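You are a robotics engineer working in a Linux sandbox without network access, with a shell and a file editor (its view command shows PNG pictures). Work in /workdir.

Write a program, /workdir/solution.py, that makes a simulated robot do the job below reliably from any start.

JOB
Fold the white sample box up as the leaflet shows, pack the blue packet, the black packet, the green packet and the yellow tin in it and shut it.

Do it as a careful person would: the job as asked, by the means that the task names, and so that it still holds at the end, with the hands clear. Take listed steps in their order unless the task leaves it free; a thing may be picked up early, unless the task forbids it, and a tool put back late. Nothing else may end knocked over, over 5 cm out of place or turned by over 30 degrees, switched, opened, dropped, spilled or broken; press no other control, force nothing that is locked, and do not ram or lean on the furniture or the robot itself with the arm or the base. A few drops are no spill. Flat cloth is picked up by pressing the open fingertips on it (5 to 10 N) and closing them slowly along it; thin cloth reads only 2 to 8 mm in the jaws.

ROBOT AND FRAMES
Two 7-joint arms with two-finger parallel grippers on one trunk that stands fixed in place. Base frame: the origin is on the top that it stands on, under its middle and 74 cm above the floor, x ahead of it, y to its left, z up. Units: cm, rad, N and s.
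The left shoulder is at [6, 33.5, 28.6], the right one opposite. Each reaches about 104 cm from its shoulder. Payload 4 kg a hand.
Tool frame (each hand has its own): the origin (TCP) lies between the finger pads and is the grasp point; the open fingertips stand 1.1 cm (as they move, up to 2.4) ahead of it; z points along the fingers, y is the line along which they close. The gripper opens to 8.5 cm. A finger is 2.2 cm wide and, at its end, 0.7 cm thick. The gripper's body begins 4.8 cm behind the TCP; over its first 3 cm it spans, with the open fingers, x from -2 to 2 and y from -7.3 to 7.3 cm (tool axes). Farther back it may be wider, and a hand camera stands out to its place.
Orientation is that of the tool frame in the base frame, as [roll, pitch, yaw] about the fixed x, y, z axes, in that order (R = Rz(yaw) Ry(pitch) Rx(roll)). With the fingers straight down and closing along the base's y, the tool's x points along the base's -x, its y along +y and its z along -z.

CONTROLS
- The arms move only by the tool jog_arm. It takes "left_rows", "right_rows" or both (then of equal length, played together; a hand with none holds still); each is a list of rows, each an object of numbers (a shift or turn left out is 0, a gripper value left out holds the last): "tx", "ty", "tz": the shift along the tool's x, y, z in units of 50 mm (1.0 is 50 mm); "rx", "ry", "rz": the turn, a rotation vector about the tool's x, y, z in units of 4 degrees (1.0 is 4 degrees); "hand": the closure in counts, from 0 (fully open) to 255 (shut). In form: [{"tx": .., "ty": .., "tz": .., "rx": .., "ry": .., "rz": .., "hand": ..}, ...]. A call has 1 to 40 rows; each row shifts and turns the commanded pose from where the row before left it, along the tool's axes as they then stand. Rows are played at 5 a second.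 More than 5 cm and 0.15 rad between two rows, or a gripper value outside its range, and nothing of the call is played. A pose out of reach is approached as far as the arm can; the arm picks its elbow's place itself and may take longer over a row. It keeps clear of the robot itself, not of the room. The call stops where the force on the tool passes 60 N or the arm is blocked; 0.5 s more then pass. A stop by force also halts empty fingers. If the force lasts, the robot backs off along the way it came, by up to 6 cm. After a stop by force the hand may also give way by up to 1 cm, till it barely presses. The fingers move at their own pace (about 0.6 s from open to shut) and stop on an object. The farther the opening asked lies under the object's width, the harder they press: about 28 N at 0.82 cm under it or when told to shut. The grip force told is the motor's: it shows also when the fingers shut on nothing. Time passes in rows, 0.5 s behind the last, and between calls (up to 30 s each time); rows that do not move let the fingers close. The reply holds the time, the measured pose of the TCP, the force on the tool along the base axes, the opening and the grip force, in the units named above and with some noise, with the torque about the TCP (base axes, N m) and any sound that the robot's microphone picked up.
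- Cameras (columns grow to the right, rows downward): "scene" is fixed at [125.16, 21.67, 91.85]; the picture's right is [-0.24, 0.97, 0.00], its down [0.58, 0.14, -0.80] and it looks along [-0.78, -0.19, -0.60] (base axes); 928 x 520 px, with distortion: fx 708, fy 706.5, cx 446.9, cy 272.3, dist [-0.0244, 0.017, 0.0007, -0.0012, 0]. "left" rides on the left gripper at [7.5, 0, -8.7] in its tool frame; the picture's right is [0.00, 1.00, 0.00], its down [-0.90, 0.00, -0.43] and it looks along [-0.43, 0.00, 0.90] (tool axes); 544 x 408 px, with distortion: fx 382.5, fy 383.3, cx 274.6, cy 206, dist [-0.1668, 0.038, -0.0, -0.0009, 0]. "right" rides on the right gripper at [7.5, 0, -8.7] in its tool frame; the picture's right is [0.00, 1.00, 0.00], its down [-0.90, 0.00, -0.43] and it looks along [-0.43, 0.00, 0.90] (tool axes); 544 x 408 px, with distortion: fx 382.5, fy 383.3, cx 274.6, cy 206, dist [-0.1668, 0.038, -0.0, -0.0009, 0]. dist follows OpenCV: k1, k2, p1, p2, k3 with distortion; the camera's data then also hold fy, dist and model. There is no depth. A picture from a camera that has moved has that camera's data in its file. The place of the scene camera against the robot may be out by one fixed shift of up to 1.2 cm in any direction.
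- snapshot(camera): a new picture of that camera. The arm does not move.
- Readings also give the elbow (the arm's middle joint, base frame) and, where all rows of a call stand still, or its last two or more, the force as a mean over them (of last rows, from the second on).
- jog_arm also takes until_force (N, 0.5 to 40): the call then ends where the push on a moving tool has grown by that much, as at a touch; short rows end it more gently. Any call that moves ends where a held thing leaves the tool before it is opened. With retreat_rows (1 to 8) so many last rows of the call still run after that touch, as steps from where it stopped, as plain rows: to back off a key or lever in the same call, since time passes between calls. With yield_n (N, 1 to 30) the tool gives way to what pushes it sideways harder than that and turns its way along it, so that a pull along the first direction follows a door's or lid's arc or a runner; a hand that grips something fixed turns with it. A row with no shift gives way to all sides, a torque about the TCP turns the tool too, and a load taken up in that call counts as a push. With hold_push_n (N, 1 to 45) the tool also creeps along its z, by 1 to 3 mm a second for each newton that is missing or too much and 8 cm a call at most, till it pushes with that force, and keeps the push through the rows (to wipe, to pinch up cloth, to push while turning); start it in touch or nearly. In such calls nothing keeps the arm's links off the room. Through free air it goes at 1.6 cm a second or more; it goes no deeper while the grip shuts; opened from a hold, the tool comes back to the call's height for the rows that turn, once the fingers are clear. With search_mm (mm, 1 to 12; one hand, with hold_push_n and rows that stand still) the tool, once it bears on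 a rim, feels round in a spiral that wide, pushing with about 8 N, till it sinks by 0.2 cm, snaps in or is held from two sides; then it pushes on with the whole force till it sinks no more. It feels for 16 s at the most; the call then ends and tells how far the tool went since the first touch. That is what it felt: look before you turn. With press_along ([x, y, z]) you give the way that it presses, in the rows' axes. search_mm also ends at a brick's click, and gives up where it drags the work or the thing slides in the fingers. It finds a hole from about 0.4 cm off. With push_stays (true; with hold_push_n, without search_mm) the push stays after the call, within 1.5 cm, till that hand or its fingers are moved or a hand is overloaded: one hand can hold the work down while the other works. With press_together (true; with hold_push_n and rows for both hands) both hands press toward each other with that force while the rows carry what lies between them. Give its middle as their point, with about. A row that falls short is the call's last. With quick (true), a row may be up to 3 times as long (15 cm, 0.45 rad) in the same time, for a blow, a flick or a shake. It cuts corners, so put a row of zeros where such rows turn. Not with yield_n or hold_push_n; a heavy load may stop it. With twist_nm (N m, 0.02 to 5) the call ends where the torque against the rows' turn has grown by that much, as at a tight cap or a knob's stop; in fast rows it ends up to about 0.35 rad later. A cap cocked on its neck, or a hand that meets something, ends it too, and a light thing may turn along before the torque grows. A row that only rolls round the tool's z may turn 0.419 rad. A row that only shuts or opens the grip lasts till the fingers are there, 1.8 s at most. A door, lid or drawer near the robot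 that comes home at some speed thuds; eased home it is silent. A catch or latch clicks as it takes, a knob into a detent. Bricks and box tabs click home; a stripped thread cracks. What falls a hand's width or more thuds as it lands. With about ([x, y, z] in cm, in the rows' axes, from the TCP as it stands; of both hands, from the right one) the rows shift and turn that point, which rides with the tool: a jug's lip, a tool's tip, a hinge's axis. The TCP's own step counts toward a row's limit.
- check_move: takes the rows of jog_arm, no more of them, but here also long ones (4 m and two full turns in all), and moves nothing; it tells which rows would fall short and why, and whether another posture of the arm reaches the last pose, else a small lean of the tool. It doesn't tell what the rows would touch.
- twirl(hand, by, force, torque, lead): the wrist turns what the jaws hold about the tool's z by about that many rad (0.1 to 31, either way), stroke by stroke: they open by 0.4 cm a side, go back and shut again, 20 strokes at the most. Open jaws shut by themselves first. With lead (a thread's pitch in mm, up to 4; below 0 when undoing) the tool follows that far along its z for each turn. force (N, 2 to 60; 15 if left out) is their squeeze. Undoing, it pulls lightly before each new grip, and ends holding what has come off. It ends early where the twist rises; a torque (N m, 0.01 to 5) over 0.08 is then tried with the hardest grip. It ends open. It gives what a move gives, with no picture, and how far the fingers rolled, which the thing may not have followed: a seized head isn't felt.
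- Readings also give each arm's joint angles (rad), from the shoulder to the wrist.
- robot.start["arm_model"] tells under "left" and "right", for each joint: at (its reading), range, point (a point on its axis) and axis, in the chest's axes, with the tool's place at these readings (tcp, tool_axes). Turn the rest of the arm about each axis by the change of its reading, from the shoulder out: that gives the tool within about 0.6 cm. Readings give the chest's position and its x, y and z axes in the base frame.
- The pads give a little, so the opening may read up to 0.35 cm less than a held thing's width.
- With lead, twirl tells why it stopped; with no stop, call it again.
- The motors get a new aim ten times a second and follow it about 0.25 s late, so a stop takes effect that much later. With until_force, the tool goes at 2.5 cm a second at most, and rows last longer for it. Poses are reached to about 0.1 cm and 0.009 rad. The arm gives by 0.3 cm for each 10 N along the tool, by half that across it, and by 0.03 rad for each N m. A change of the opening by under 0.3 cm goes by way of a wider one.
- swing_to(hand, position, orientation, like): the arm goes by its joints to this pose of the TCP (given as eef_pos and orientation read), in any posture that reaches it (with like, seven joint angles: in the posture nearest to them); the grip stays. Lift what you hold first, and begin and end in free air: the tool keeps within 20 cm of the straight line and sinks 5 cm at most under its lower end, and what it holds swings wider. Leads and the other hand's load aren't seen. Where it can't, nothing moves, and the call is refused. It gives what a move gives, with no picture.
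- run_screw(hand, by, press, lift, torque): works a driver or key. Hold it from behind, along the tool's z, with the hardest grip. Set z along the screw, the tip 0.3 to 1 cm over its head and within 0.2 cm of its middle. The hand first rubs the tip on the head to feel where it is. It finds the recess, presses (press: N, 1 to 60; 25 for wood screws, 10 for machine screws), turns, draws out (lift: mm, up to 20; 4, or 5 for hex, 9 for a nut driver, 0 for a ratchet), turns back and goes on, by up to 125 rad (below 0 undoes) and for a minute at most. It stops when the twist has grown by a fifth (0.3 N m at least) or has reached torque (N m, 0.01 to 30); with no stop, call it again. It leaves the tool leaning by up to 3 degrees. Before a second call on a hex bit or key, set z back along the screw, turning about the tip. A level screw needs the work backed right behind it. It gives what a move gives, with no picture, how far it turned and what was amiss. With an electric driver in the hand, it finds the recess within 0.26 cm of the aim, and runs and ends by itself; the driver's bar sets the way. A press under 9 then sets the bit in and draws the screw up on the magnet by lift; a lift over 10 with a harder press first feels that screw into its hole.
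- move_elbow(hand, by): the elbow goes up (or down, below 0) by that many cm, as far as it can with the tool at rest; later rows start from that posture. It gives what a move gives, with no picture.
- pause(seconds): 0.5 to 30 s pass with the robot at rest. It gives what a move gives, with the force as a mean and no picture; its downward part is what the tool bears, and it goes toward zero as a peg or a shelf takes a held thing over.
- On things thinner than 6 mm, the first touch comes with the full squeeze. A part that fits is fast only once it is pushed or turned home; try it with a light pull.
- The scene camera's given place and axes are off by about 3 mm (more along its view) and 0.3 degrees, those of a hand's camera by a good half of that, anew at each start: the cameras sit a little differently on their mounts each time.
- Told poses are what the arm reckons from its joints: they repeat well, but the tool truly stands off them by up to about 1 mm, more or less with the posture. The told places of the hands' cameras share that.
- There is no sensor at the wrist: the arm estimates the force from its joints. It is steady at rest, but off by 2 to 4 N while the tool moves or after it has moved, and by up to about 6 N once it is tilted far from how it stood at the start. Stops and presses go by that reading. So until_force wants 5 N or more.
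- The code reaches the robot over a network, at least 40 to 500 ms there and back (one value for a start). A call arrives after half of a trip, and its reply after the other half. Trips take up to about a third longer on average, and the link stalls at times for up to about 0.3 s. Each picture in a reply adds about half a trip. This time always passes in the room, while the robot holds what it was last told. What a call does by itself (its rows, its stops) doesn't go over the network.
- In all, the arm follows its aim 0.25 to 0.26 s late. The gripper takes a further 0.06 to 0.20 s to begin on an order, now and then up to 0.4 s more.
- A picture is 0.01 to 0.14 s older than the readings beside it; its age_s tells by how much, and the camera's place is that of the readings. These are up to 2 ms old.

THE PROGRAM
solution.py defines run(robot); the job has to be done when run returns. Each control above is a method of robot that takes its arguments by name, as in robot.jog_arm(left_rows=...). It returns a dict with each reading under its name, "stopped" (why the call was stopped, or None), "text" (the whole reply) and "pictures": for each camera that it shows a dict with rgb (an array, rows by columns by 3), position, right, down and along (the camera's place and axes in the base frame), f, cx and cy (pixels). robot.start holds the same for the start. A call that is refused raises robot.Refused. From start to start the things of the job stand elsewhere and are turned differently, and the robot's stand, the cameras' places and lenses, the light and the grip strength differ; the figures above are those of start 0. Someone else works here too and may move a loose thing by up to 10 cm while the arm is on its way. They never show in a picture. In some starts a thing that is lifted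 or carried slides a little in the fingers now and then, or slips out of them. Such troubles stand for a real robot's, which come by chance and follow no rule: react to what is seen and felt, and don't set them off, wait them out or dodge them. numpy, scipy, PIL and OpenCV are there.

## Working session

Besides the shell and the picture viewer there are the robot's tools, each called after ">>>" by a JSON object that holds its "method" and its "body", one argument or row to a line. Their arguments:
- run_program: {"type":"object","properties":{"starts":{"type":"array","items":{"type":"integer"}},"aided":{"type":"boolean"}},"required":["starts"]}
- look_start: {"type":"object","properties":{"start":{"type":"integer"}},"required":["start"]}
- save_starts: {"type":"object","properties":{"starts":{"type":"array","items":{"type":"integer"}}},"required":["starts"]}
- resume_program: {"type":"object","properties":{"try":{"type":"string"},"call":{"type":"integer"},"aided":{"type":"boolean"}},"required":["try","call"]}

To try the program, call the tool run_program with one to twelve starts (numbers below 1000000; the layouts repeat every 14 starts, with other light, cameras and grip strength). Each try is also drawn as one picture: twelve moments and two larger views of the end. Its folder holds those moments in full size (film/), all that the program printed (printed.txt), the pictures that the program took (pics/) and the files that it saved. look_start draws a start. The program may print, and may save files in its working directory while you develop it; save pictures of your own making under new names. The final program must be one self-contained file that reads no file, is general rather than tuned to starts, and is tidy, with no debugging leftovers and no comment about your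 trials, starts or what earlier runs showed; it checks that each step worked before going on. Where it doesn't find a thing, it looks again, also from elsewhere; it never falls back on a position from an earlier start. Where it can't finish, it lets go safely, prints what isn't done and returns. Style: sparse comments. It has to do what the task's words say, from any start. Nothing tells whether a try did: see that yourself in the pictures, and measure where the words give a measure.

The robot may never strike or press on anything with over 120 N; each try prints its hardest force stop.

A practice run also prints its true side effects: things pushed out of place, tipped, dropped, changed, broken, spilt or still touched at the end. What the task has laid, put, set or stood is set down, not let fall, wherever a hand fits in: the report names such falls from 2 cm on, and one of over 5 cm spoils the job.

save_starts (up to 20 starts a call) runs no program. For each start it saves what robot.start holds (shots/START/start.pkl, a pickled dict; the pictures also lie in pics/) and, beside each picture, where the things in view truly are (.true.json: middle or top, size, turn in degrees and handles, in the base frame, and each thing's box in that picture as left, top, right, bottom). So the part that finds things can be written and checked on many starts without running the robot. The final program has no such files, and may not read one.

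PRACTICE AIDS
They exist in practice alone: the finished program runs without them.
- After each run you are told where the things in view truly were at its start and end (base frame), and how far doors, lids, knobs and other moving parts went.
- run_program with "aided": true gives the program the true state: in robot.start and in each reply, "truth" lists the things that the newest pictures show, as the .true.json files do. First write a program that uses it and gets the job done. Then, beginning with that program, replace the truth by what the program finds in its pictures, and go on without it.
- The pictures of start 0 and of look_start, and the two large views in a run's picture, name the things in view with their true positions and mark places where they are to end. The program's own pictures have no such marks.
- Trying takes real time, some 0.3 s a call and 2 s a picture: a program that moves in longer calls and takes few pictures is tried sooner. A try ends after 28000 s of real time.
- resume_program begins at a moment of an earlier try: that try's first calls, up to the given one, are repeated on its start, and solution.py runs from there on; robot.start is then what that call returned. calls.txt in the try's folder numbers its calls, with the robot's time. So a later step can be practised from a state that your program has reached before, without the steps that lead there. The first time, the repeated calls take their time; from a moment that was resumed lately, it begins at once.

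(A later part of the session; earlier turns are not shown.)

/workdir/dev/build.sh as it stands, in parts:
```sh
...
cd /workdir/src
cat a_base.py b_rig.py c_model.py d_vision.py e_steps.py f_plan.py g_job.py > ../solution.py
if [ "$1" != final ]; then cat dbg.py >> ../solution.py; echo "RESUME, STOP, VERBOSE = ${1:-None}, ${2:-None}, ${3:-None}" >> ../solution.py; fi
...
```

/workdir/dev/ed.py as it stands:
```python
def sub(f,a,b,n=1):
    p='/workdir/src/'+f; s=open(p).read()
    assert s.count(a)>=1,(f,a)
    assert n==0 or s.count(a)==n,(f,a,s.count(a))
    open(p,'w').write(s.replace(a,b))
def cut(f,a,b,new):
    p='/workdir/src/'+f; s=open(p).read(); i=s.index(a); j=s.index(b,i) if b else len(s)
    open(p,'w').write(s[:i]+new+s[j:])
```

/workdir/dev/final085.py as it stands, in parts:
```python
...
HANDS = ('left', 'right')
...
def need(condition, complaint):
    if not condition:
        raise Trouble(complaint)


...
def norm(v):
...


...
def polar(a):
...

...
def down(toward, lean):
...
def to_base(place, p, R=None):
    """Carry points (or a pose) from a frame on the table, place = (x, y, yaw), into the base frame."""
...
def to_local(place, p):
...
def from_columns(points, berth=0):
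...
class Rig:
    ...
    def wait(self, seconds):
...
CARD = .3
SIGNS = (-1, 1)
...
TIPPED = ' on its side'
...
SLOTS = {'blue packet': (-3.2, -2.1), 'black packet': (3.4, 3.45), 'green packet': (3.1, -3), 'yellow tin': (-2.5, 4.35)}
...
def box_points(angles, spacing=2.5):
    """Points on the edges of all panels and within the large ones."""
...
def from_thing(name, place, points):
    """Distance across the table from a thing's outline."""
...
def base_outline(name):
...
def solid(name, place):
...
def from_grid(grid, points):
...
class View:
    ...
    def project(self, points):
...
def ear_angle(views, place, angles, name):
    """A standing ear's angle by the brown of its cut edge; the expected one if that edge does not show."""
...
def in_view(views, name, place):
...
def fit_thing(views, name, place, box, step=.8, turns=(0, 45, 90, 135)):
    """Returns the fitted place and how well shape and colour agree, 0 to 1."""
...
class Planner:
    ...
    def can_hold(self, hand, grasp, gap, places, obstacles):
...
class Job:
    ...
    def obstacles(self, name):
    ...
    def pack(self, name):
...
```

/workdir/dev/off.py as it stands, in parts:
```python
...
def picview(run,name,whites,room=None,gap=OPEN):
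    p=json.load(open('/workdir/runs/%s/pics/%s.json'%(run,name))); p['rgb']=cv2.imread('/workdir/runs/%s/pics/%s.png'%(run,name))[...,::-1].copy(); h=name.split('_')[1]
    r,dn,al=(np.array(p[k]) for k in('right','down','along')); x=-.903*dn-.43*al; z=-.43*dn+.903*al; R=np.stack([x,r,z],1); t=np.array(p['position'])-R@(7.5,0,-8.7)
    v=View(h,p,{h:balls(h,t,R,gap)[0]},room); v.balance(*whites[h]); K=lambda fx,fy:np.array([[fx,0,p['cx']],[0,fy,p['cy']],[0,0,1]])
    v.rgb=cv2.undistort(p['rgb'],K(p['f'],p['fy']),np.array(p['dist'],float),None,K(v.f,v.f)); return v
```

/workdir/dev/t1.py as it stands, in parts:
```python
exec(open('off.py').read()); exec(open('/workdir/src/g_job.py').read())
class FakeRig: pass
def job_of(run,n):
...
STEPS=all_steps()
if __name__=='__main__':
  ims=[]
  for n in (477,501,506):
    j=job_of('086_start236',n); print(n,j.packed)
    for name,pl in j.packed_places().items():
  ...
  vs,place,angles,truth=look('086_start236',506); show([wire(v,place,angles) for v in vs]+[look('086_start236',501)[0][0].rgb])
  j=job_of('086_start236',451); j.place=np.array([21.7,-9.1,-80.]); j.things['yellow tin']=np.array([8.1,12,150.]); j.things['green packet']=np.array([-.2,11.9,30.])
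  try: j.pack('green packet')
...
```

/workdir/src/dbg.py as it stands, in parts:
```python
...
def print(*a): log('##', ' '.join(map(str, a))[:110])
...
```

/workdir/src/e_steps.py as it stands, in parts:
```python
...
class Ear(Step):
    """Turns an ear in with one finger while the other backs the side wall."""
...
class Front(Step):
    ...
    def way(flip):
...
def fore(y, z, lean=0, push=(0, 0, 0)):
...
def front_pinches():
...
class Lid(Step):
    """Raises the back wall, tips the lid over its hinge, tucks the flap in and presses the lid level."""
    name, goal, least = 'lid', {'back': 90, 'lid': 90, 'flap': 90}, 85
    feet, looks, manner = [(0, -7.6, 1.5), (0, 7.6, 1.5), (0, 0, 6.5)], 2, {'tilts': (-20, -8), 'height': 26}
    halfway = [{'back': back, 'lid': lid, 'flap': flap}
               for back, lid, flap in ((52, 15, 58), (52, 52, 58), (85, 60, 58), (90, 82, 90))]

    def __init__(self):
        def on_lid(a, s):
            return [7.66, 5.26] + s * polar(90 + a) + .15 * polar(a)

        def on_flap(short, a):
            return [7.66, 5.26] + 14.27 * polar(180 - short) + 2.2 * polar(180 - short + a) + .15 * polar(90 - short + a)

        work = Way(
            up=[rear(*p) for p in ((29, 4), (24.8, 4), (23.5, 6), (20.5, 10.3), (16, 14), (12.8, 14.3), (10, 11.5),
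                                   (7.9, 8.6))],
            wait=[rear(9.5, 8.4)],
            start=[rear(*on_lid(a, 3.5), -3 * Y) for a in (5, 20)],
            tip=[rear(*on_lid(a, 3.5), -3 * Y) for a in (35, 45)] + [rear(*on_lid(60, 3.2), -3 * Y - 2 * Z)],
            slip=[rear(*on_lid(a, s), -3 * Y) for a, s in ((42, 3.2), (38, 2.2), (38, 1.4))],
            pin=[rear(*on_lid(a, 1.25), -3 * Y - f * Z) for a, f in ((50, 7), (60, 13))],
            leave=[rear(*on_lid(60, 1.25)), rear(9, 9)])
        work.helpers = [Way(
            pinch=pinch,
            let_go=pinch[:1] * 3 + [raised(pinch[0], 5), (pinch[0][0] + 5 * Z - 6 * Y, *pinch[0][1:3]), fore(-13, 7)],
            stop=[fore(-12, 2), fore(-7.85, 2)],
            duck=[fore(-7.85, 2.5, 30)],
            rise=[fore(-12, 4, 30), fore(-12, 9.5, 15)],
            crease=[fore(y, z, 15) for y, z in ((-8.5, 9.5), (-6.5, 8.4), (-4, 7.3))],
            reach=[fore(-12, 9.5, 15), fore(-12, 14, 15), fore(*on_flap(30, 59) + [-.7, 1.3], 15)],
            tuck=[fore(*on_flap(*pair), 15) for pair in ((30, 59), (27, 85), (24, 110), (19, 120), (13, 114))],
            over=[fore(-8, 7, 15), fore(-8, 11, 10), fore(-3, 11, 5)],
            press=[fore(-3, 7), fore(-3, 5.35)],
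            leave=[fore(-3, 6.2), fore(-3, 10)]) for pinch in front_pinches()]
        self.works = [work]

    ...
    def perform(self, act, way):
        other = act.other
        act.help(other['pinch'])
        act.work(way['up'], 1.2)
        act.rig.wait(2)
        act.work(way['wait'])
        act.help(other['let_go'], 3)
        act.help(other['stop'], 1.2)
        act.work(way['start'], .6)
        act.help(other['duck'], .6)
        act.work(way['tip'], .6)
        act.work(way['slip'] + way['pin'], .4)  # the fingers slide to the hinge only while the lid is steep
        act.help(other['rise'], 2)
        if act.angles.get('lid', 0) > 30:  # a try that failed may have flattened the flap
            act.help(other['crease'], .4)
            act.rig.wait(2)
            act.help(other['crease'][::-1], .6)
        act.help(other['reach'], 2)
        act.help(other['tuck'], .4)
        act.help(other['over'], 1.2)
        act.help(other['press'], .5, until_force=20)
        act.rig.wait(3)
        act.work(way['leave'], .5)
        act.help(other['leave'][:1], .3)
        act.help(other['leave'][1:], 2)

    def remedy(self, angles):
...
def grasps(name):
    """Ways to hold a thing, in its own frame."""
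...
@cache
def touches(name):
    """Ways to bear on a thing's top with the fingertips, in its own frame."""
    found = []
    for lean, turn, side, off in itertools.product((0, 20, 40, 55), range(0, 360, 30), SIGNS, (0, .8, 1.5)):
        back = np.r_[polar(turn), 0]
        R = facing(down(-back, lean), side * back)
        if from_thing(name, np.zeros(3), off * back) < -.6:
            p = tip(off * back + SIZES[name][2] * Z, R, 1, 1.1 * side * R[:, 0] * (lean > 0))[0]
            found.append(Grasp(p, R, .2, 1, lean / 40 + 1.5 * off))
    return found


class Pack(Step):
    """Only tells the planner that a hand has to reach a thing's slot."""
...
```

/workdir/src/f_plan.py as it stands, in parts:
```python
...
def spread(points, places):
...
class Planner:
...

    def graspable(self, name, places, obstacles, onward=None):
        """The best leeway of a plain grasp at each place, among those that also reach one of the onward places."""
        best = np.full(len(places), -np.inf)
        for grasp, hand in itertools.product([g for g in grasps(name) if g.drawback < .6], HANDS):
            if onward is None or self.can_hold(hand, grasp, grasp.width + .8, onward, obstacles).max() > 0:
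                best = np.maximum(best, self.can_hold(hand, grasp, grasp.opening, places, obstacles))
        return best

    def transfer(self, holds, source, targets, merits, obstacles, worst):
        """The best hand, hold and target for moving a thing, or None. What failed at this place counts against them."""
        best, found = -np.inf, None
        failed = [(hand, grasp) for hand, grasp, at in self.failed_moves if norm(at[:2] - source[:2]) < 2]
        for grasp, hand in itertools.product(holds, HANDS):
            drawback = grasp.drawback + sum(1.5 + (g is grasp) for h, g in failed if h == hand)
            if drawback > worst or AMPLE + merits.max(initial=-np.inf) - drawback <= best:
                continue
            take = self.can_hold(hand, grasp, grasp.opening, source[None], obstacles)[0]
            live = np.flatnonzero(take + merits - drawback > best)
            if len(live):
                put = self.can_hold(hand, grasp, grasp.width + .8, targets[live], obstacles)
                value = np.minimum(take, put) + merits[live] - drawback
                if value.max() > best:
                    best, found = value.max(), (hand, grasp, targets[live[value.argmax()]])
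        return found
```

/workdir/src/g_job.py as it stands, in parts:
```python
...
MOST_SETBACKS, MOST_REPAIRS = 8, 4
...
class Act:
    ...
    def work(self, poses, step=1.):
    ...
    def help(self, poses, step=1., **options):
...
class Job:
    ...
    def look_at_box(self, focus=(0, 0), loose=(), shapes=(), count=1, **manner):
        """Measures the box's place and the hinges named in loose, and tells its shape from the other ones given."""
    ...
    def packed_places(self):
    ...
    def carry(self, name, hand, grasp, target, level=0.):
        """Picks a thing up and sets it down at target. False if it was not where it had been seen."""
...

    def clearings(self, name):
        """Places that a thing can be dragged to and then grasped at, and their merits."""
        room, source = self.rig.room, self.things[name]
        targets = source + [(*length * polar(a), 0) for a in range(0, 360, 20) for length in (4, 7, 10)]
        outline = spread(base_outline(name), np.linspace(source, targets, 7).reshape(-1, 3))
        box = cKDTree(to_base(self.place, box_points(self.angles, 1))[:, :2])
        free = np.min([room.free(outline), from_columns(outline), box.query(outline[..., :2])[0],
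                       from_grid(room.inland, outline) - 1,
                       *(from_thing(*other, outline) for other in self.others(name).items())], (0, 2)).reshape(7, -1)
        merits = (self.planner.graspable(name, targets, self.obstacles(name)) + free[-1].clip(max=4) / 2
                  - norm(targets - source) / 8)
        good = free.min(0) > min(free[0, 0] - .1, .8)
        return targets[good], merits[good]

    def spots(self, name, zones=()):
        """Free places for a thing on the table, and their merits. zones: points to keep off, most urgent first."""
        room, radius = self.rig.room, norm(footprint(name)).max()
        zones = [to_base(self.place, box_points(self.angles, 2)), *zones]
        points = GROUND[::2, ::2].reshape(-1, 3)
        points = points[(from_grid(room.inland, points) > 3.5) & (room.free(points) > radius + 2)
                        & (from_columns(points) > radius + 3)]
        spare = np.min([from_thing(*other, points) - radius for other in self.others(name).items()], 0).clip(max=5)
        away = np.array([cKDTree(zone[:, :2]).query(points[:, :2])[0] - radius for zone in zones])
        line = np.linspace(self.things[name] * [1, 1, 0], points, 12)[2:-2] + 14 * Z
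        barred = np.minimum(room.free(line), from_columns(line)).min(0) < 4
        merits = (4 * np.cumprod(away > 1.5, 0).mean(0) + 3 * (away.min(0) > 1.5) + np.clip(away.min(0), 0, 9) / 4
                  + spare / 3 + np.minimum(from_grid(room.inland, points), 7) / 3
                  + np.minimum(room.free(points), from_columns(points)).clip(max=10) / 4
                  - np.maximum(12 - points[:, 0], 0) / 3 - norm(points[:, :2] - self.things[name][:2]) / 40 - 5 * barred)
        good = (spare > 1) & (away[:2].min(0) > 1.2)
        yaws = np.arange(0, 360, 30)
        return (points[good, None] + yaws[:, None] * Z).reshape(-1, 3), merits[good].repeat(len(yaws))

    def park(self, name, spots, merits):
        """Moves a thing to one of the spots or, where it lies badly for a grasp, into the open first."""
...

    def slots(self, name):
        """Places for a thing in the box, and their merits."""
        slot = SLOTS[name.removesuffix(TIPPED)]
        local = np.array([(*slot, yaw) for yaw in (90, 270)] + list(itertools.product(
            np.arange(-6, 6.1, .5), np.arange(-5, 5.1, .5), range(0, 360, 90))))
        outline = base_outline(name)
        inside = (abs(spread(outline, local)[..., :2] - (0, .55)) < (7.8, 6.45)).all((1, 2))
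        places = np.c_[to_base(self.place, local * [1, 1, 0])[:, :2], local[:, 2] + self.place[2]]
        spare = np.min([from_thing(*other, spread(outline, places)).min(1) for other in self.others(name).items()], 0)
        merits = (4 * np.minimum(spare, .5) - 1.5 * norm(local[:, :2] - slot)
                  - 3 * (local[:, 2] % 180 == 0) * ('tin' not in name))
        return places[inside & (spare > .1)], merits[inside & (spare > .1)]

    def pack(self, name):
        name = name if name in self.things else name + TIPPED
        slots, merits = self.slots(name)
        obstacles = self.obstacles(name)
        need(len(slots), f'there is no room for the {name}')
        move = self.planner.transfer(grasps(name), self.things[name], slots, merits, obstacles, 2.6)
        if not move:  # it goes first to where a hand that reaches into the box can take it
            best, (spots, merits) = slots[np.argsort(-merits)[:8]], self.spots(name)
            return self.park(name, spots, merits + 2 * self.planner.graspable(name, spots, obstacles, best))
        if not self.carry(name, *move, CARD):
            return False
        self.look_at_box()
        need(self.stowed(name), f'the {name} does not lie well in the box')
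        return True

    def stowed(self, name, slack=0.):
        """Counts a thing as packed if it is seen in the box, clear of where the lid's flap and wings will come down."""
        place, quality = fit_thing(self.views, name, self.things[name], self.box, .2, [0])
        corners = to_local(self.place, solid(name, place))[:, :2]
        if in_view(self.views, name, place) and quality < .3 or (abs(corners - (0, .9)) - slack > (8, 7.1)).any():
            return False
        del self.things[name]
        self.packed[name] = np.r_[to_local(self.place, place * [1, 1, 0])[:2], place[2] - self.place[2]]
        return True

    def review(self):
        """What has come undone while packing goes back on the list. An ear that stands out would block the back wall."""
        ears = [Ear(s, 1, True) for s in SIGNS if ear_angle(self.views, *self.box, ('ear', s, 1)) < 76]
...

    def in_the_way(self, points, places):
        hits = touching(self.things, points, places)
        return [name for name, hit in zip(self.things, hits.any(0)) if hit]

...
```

```bash
cd /workdir/dev; cat > t3.py <<'E'
exec(open('t1.py').read().split("if __name__")[0])
import os
j=job_of('086_start236',451); run='085_start236'
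names=sorted(f[:-4] for f in os.listdir('/workdir/runs/%s/pics'%run) if f.endswith('png') and 'scene' not in f)
ims=[]
for n in names:
    v=picview(run,n,j.whites,j.rig.room); g=np.array([0,12,30.])
    if int(n[:3])>45 and in_view([v],'green packet',g):
        p,q=fit_thing([v],'green packet',g,(np.array([21.7,-9.1,-80.]),j.angles)); print(n,p,'%.2f'%q)
        im=v.rgb.copy(); u=v.project(g*[1,1,0]); cv2.circle(im,tuple(int(x) for x in u),30,(255,0,0),1); cv2.putText(im,n+' %.2f'%q,(5,25),0,.9,(255,0,0),2); ims.append(cv2.resize(im,None,fx=.6,fy=.6))
ims=ims[-20:]; ims+=[0*ims[0]]*(-len(ims)%4)
cv2.imwrite('v.png',np.vstack([np.hstack(ims[i:i+4]) for i in range(0,len(ims),4)])[...,::-1])
print(' '.join(names))
E
python3 t3.py
```

```text
Traceback (most recent call last):
  File "/workdir/dev/t3.py", line 11, in <module>
    ims=ims[-20:]; ims+=[0*ims[0]]*(-len(ims)%4)
                           ~~~^^^
IndexError: list index out of range
```

View /workdir/dev/v.png

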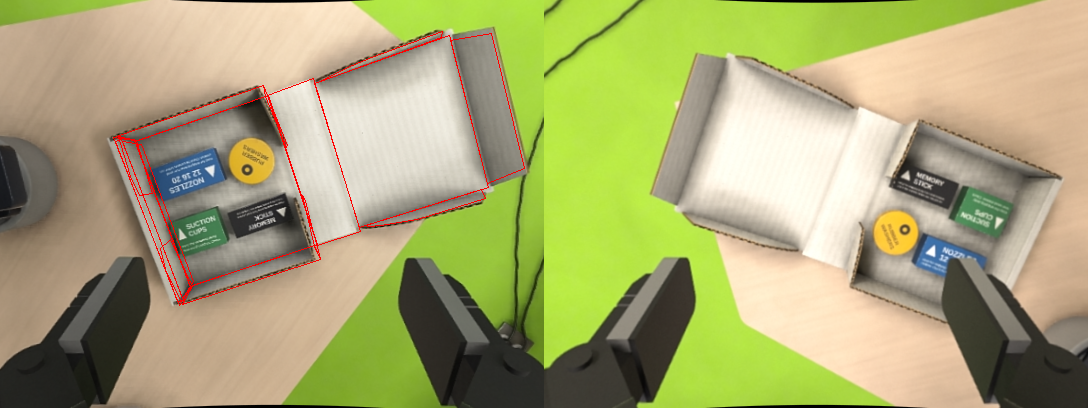

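```bash
cd /workdir/dev; cat > t4.py <<'E'
exec(open('t1.py').read().split("if __name__")[0])
j=job_of('086_start236',451); j.place=np.array([21.7,-9.1,-80.]); print(j.packed,j.angles)
j.things['yellow tin']=np.array([8.1,12,150.]); j.packed['black packet']=np.array([2.14,2.36,91]); j.packed['blue packet']=np.array([-3.15,-2.39,90])
slots,merits=j.slots('green packet'); o=np.argsort(-merits)[:12]; print(np.c_[to_local(j.place,slots[o]*[1,1,0])[:,:2],slots[o,2]-j.place[2],merits[o]])
try: j.pack('green packet')
except Trouble as t: print(t)
ob=j.obstacles('green packet')
for g in grasps('green packet'):
  for h in HANDS:
    m=j.planner.can_hold(h,g,g.width+.8,slots,ob)
    if m.max()>0 and g.drawback<3.1: k=(m+merits).argmax(); print(h,g.drawback,g.width,to_local(j.place,slots[k]*[1,1,0])[:2],slots[k,2]-j.place[2],'%.1f %.1f'%(m[k],merits[k]))
del j.packed['black packet']; j.things['black packet']=np.array([12,2,0.])
E
python3 t4.py; sed -n 425,470p ../src/e_steps.py; cd ../runs/085_start236/pics; python3 - <<'E'
import cv2,numpy as np
ims=[cv2.imread(n+'.png') for n in '462_right 467_right 477_left 481_right 490_left 495_left'.split()]
cv2.imwrite('/workdir/dev/v.png',np.vstack([np.hstack(ims[:3]),np.hstack(ims[3:])]))
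E
```

```text
{'blue packet': array([-3.25, -2.35, 90.  ]), 'black packet': array([ 3.44,  3.71, 90.94])} {('side', -1): 88, ('side', 1): 88, ('ear', -1, -1): 86, ('ear', 1, -1): 86, ('ear', 1, 1): 86, ('ear', -1, 1): 86, 'inner': 100, 'front': 90, 'top': 80, ('wing', -1): 92, 'flap': 63, ('wing', 1): 92}
[[  3.    -3.5    0.    -1.76]
 [  3.    -3.5  180.    -1.76]
 [  3.5   -3.5    0.    -1.96]
 [  3.5   -3.5  180.    -1.96]
 [  2.5   -3.5  180.    -2.17]
 [  2.5   -3.5    0.    -2.17]
 [  4.    -3.5  180.    -2.54]
 [  4.    -3.5    0.    -2.54]
 [  2.    -3.5  180.    -2.81]
 [  2.    -3.5    0.    -2.81]
 [  4.5   -3.5  180.    -3.23]
 [  4.5   -3.5    0.    -3.23]]
no hand can move the green packet
left 0.0 4 [-3.  4.] 90.0 0.9 -12.8
right 0.0 4 [-3.  4.] 90.0 0.9 -12.8
left 0.0 4 [-3.  4.] 90.0 0.9 -12.8
right 0.0 4 [-3.  4.] 90.0 0.9 -12.8
left 0.5 4 [-3.  4.] 90.0 0.9 -12.8
right 0.5 4 [-3.  4.] 270.0 0.9 -12.8
left 0.5 4 [-3.  4.] 270.0 0.9 -12.8
right 0.5 4 [-3.  4.] 90.0 0.9 -12.8
left 0.5 4 [-3.  4.] 270.0 0.9 -12.8
right 0.5 4 [-3.  4.] 90.0 0.9 -12.8
left 0.5 4 [-3.  4.] 90.0 0.9 -12.8
right 0.5 4 [-3.  4.] 270.0 0.9 -12.8
left 1.0 4 [-3.  4.] 90.0 0.9 -12.8
left 1.0 4 [-3.  4.] 270.0 0.9 -12.8
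left 1.0 4 [-3.  4.] 270.0 0.9 -12.8
left 1.0 4 [-3.  4.] 90.0 0.9 -12.8
left 1.5 4 [-3.  4.] 90.0 0.9 -12.8
right 1.5 4 [-3.  4.] 90.0 0.9 -12.8
left 1.5 4 [-3.  4.] 90.0 0.9 -12.8
right 1.5 4 [-3.  4.] 90.0 0.9 -12.8
left 2.0 4 [-3.  4.] 90.0 0.9 -12.8
right 2.0 4 [-3.  4.] 270.0 0.9 -12.8
left 2.0 4 [-3.  4.] 270.0 0.9 -12.8
right 2.0 4 [-3.  4.] 90.0 0.9 -12.8
left 2.0 5.2 [ 3.  -3.5] 0.0 0.8 -1.8
left 2.0 5.2 [ 3.  -3.5] 180.0 0.8 -1.8
left 2.0 4 [-3.  4.] 270.0 0.9 -12.8
right 2.0 4 [-3.  4.] 90.0 0.9 -12.8
left 2.0 4 [-3.  4.] 90.0 0.9 -12.8
right 2.0 4 [-3.  4.] 270.0 0.9 -12.8
left 2.5 4 [-3.  4.] 90.0 0.9 -12.8
left 2.5 4 [-3.  4.] 270.0 0.9 -12.8
left 2.5 5.2 [ 3.  -3.5] 0.0 0.9 -1.8
right 2.5 5.2 [ 3.  -3.5] 180.0 0.9 -1.8
left 2.5 5.2 [ 3.  -3.5] 180.0 0.9 -1.8
right 2.5 5.2 [ 3.  -3.5] 0.0 0.9 -1.8
left 2.5 5.2 [ 3.  -3.5] 180.0 0.9 -1.8
right 2.5 5.2 [ 3.  -3.5] 0.0 0.9 -1.8
left 2.5 5.2 [ 3.  -3.5] 0.0 0.9 -1.8
right 2.5 5.2 [ 3.  -3.5] 180.0 0.9 -1.8
left 2.5 4 [-3.  4.] 270.0 0.9 -12.8
left 2.5 4 [-3.  4.] 90.0 0.9 -12.8
left 3.0 5.2 [ 3.  -3.5] 180.0 0.8 -1.8
right 3.0 5.2 [ 3.  -3.5] 180.0 0.8 -1.8
left 3.0 5.2 [ 3.  -3.5] 0.0 0.8 -1.8
right 3.0 5.2 [ 3.  -3.5] 0.0 0.8 -1.8
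left 3.0 5.2 [ 3.  -3.5] 0.0 0.8 -1.8
right 3.0 5.2 [ 3.  -3.5] 0.0 0.8 -1.8
left 3.0 5.2 [ 3.  -3.5] 180.0 0.8 -1.8
right 3.0 5.2 [ 3.  -3.5] 180.0 0.8 -1.8


class Pack(Step):
    """Only tells the planner that a hand has to reach a thing's slot."""
    goal, feet = {}, [(0, 0, 4)]

    def __init__(self, name):
        self.name = name
        self.works = [Way(g.drawback, put=placed((*SLOTS[name], 90), [(g.p, g.R, g.width + .8)]))
                      for g in grasps(name) if g.drawback < .6 and abs(g.R[1, 1]) > .9]


WALLS = {**{('side', s): 88 for s in SIGNS}, **{('ear', s, t): 86 for s in SIGNS for t in SIGNS}}


def all_steps():
    """Groups in their order; within a group any order will do."""
    tray = {**WALLS, **Front.goal}
    wings = {('wing', s): 92 for s in SIGNS}
    return [
        [Crease(('side', s), (8.65 * s, 0), 5.1, 153, 5, 88, 80, [(-3 * s, 0), (-5 * s, 0)], {('side', -s): 88})
         for s in SIGNS],
        [Ear(s, t) for s in SIGNS for t in SIGNS],
        [Crease('inner', (0, -13.1), 5.53, 0, 0, 18, 0, [(0, -1), (0, 2.5)], WALLS)],
        [Front()],
        [Crease(('wing', s), (8.19 * s, 21.3), 4.22, 166, 2, 92, 84, [(-3 * s, 20), (-4.8 * s, 20)],
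                {**tray, ('wing', -s): 92}, 4.5) for s in SIGNS]
        + [Crease('flap', (0, 27.04), 4.2, 112, 2, 63, 45, [(0, 18), (0, 16)], {**tray, **wings})],
        *([Pack(name)] for name in THINGS),
        [Back()],
        [Lid()]]
```

View /workdir/dev/v.png

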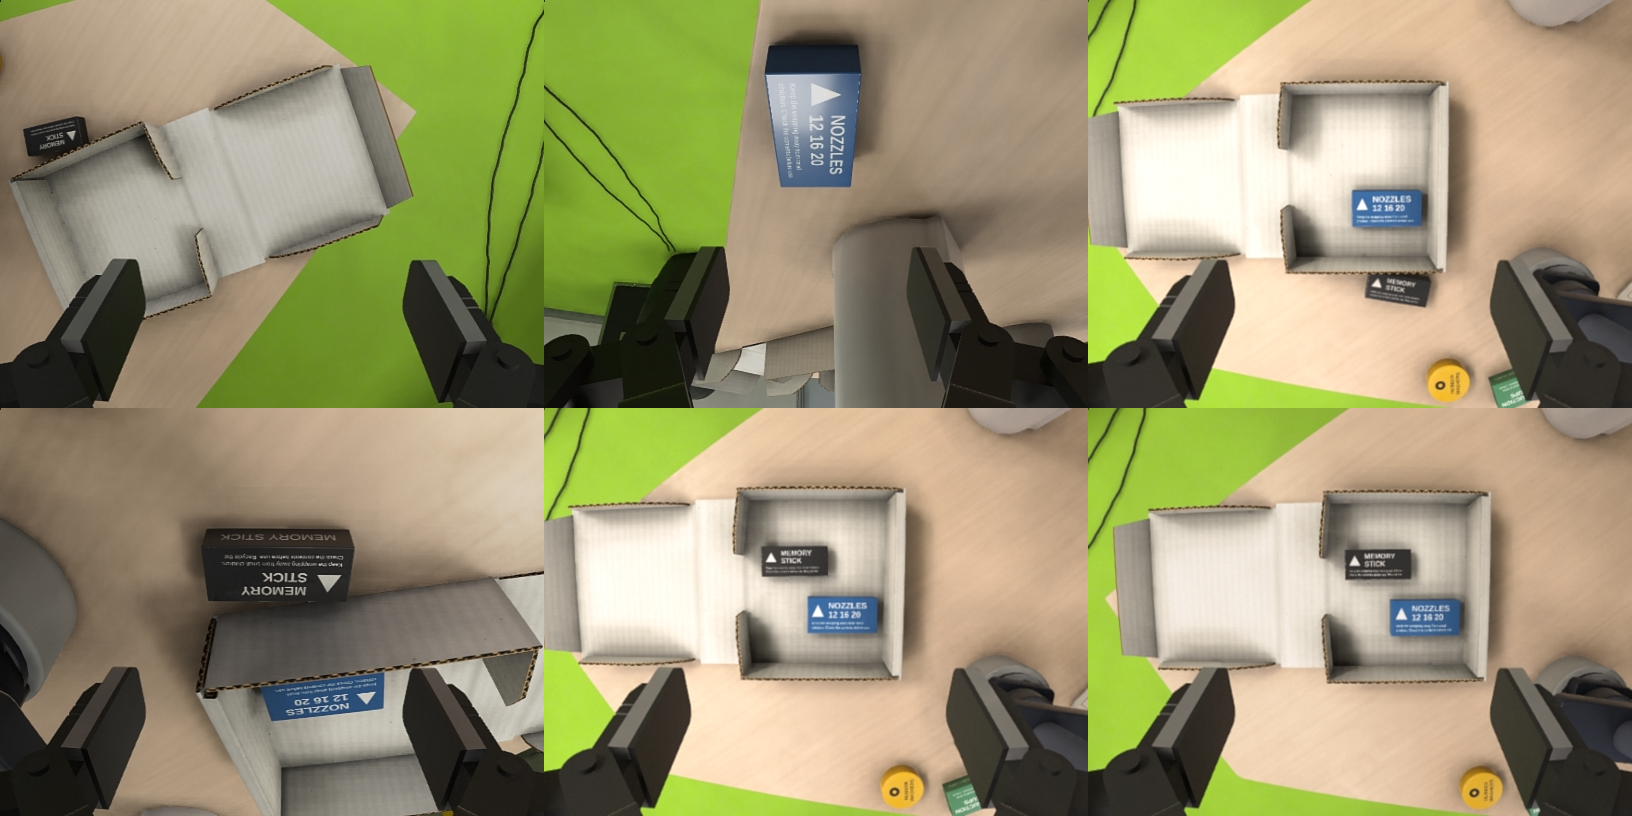

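```bash
cd /workdir/src; mkdir -p ../dev/bak085; cp *.py ../dev/bak085/; cat > /tmp/e1.py <<'E'
exec(open('../dev/ed.py').read())
cut('f_plan.py', "    def graspable(self, name, places, obstacles, onward=None):", "    def transfer(self", '''    def placeable(self, name, places, obstacles):
        return np.any([self.can_hold(hand, grasp, grasp.width + .8, places, obstacles) > 0
                       for grasp, hand in itertools.product(plain_grasps(name), HANDS)], 0)

    def graspable(self, name, places, obstacles, onward=None):
        """The best leeway of a plain grasp at each place, among those that also reach one of the onward places."""
        best = np.full(len(places), -np.inf)
        for grasp, hand in itertools.product(plain_grasps(name), HANDS):
            if onward is None or self.can_hold(hand, grasp, grasp.width + .8, onward, obstacles).max() > 0:
                best = np.maximum(best, self.can_hold(hand, grasp, grasp.opening, places, obstacles))
        return best

''')
sub('e_steps.py', '''@cache
def touches(name):''', '''def plain_grasps(name):
    return [grasp for grasp in grasps(name) if grasp.drawback < .6]


@cache
def touches(name):''')
sub('e_steps.py', "for g in grasps(name) if g.drawback < .6 and abs(g.R[1, 1]) > .9]", "for g in plain_grasps(name) if abs(g.R[1, 1]) > .9]")
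sub('e_steps.py', '''            leave=[fore(-3, 6.2), fore(-3, 10)]) for pinch in front_pinches()]''',
'''            ease=[fore(-3, 6.2), fore(-5.7, 6.4)],
            seat=[fore(-5.7, 5.5), fore(-5.7, 5.4, push=-20 * Z)],
            leave=[fore(-5.7, 6.2), fore(-5.7, 10)]) for pinch in front_pinches()]''')
sub('e_steps.py', '''        act.work(way['leave'], .5)
        act.help(other['leave'][:1], .3)''', '''        act.work(way['leave'], .5)
        act.help(other['ease'] + other['seat'], .3)
        act.rig.wait(3)
        act.help(other['leave'][:1], .3)''')
sub('e_steps.py', "tucks the flap in and presses the lid level.", "tucks the flap in and presses lid and rim level.")
cut('g_job.py', "    def clearings(self, name):", "    def spots(self", '''    def clearings(self, name):
        """Places that a thing can be dragged to and then grasped at, and their merits."""
        room, source = self.rig.room, self.things[name]
        targets = source + [(*length * polar(a), 0) for a in range(0, 360, 20) for length in (4, 7, 10)]
        outline = spread(base_outline(name), np.linspace(source, targets, 7).reshape(-1, 3))
        box = to_base(self.place, box_points(self.angles, 1))
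        card, walls = (cKDTree(part[:, :2]).query(outline[..., :2])[0] for part in (box, box[box[:, 2] > 2.5]))
        others = [from_thing(*other, outline) for other in self.others(name).items()]
        free = np.min([room.free(outline), from_columns(outline), from_grid(room.inland, outline) - 1, card, *others],
                      (0, 2)).reshape(7, -1)
        merits = (self.planner.graspable(name, targets, self.obstacles(name)) + free[-1].clip(max=4) / 2
                  - norm(targets - source) / 8)
        good = (free.min(0) > min(free[0, 0] - .1, .8)) & (walls.min(1).reshape(7, -1)[2:].min(0) > .6)
        return targets[good], merits[good]

''')
cut('g_job.py', "    def slots(self, name):", "    def in_the_way(self", '''    def slots(self, name):
        """Places for a thing in the box, and their merits."""
        slot = SLOTS[name.removesuffix(TIPPED)]
        local = np.array([(*slot, yaw) for yaw in (90, 270)] + list(itertools.product(
            np.arange(-6, 6.1, .5), np.arange(-4.5, 5.6, .25), range(0, 360, 90))))
        outline = base_outline(name)
        inside = (abs(spread(outline, local)[..., :2] - (0, .55)) < (7.8, 6.45)).all((1, 2))
        places = np.c_[to_base(self.place, local * [1, 1, 0])[:, :2], local[:, 2] + self.place[2]]
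        spare = np.min([from_thing(*other, spread(outline, places)).min(1) for other in self.others(name).items()], 0)
        merits = (4 * np.minimum(spare, .5) - 1.5 * norm(local[:, :2] - slot)
                  - 3 * (local[:, 2] % 180 == 0) * ('tin' not in name))
        return places[inside & (spare > .1)], merits[inside & (spare > .1)]

    def pack(self, name):
        name = name if name in self.things else name + TIPPED
        (slots, merits), obstacles = self.slots(name), self.obstacles(name)
        plain = self.planner.placeable(name, slots, obstacles)
        if not plain.any():
            return self.stowed(name) or self.make_room(name)
        best = merits > merits[plain].max() - 1  # a poorer place would take the room of the things to come
        move = self.planner.transfer(grasps(name), self.things[name], slots[best], merits[best], obstacles, 2.6)
        if not move:  # it goes first to where a hand that reaches into the box can take it
            spots, merits = self.spots(name)
            merits = merits + 2 * self.planner.graspable(name, spots, obstacles, slots[best])
            return self.stowed(name) or self.park(name, spots, merits)
        if not self.carry(name, *move, CARD):
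            return False
        self.look_at_box()
        need(self.stowed(name), f'the {name} does not lie well in the box')
        return True

    def make_room(self, name):
        """The packed thing that lies farthest from its slot is packed anew."""
        need(self.packed and self.repairs < MOST_REPAIRS, f'there is no room for the {name}')
        stray = max(self.packed, key=lambda other: norm(self.packed[other][:2] - SLOTS[other.removesuffix(TIPPED)]))
        self.things[stray] = self.packed_places()[stray]
        del self.packed[stray]
        self.groups.insert(0, [Pack(stray.removesuffix(TIPPED))])
        self.repairs += 1

    def stowed(self, name, slack=0.):
        """Counts a thing as packed if it is seen in the box, clear of where the lid's flap and wings come down."""
        place, quality = fit_thing(self.views, name, self.things[name], self.box, .2, [0])
        corners = to_local(self.place, solid(name, place))[:, :2]
        if in_view(self.views, name, place) and quality < .3 or (abs(corners - (0, .9)) - slack > (8, 7.1)).any():
            return False
        del self.things[name]
        self.packed[name] = np.r_[to_local(self.place, place * [1, 1, 0])[:2], place[2] - self.place[2]]
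        return True

    def review(self):
        """What has come undone while packing goes back on the list. An ear that stands out blocks the back wall."""
        ears = [Ear(s, 1, True) for s in SIGNS if ear_angle(self.views, *self.box, ('ear', s, 1)) < 76]
        undone = []
        for name, place in reversed(self.packed_places().items()):
            del self.packed[name]
            self.things[name] = place
            if ears or not self.stowed(name, 1.4):
                undone.insert(0, [Pack(name.removesuffix(TIPPED))])
        self.groups = [ears] * bool(ears) + undone + self.groups
        self.repairs += bool(ears or undone)

''')
E
python3 /tmp/e1.py; cd ../dev; cat > t5.py <<'E'
exec(open('t1.py').read().split("if __name__")[0])
def go(j,name):
    t=time.time(); j.look_at_box=lambda *a,**k:None
    j.carry=lambda n,h,g,tg,l=0: print('   ','PACK' if l else 'PARK',n,h,'db',g.drawback,'w',g.width,(to_local(j.place,tg*[1,1,0])[:2],tg[2]-j.place[2]) if l else tg)
    try: print('  ->',j.pack(name),[s.name for g in j.groups for s in g],'%.1fs'%(time.time()-t))
    except Trouble as e: print('  TROUBLE',e)
print('085-like black')
j=job_of('086_start236',440); j.place=np.array([21.7,-9.1,-80.]); j.things['yellow tin']=np.array([8.1,12,150.]); j.things['black packet']=np.r_[to_base(j.place,(-12.3,-3.5,0))[:2],10]; j.views=[]
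go(j,'black packet')
print('085-like green')
j=job_of('086_start236',451); j.place=np.array([21.7,-9.1,-80.]); j.views=[]
j.things['yellow tin']=np.array([8.1,12,150.]); j.packed['black packet']=np.array([2.14,2.36,91]); go(j,'green packet')
del j.things['green packet']; j.packed['green packet']=np.array([-3,4,90.]); go(j,'yellow tin')
print('blue astray')
j=job_of('086_start236',463); j.views=[]; j.packed['blue packet']=np.array([-1.8,0,90]); j.groups=j.groups; go(j,'yellow tin'); go(j,j.groups[0][0].name)
print('506'); j=job_of('086_start236',506); j.review(); print([s.name for g in j.groups for s in g])
j.things['green packet']=j.packed_places()['green packet']; del j.packed['green packet']; print(len(j.clearings('green packet')[0])); go(j,'green packet')
print('flat'); j=job_of('086_start236',29); print([len(j.clearings(n)[0]) for n in j.things])
E
python3 t5.py
```

```text
085-like black
    PARK black packet right db 2.0 w 6.6 [20. 10.  0.]
  -> None ['black packet', 'green packet', 'yellow tin', 'back', 'lid'] 3.6s
085-like green
    PARK green packet right db 1.0 w 4 [20. 10.  0.]
  -> None ['green packet', 'yellow tin', 'back', 'lid'] 3.5s
    PACK yellow tin right db 0.5 w 4.8 (array([ 1.5, -3.5]), np.float64(180.0))
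  -> False ['green packet', 'yellow tin', 'back', 'lid'] 0.6s
blue astray
  -> None ['blue packet', 'yellow tin', 'back', 'lid'] 0.1s
    PACK blue packet left db 1.5 w 3.6 (array([-3.2, -2.1]), np.float64(90.0))
  -> False ['blue packet', 'yellow tin', 'back', 'lid'] 0.7s
506
['back', 'lid']
0
    PACK green packet left db 0.0 w 4 (array([ 3.  , -3.25]), np.float64(270.0))
  -> False ['back', 'lid'] 0.2s
flat
[15, 12, 22, 31]
```

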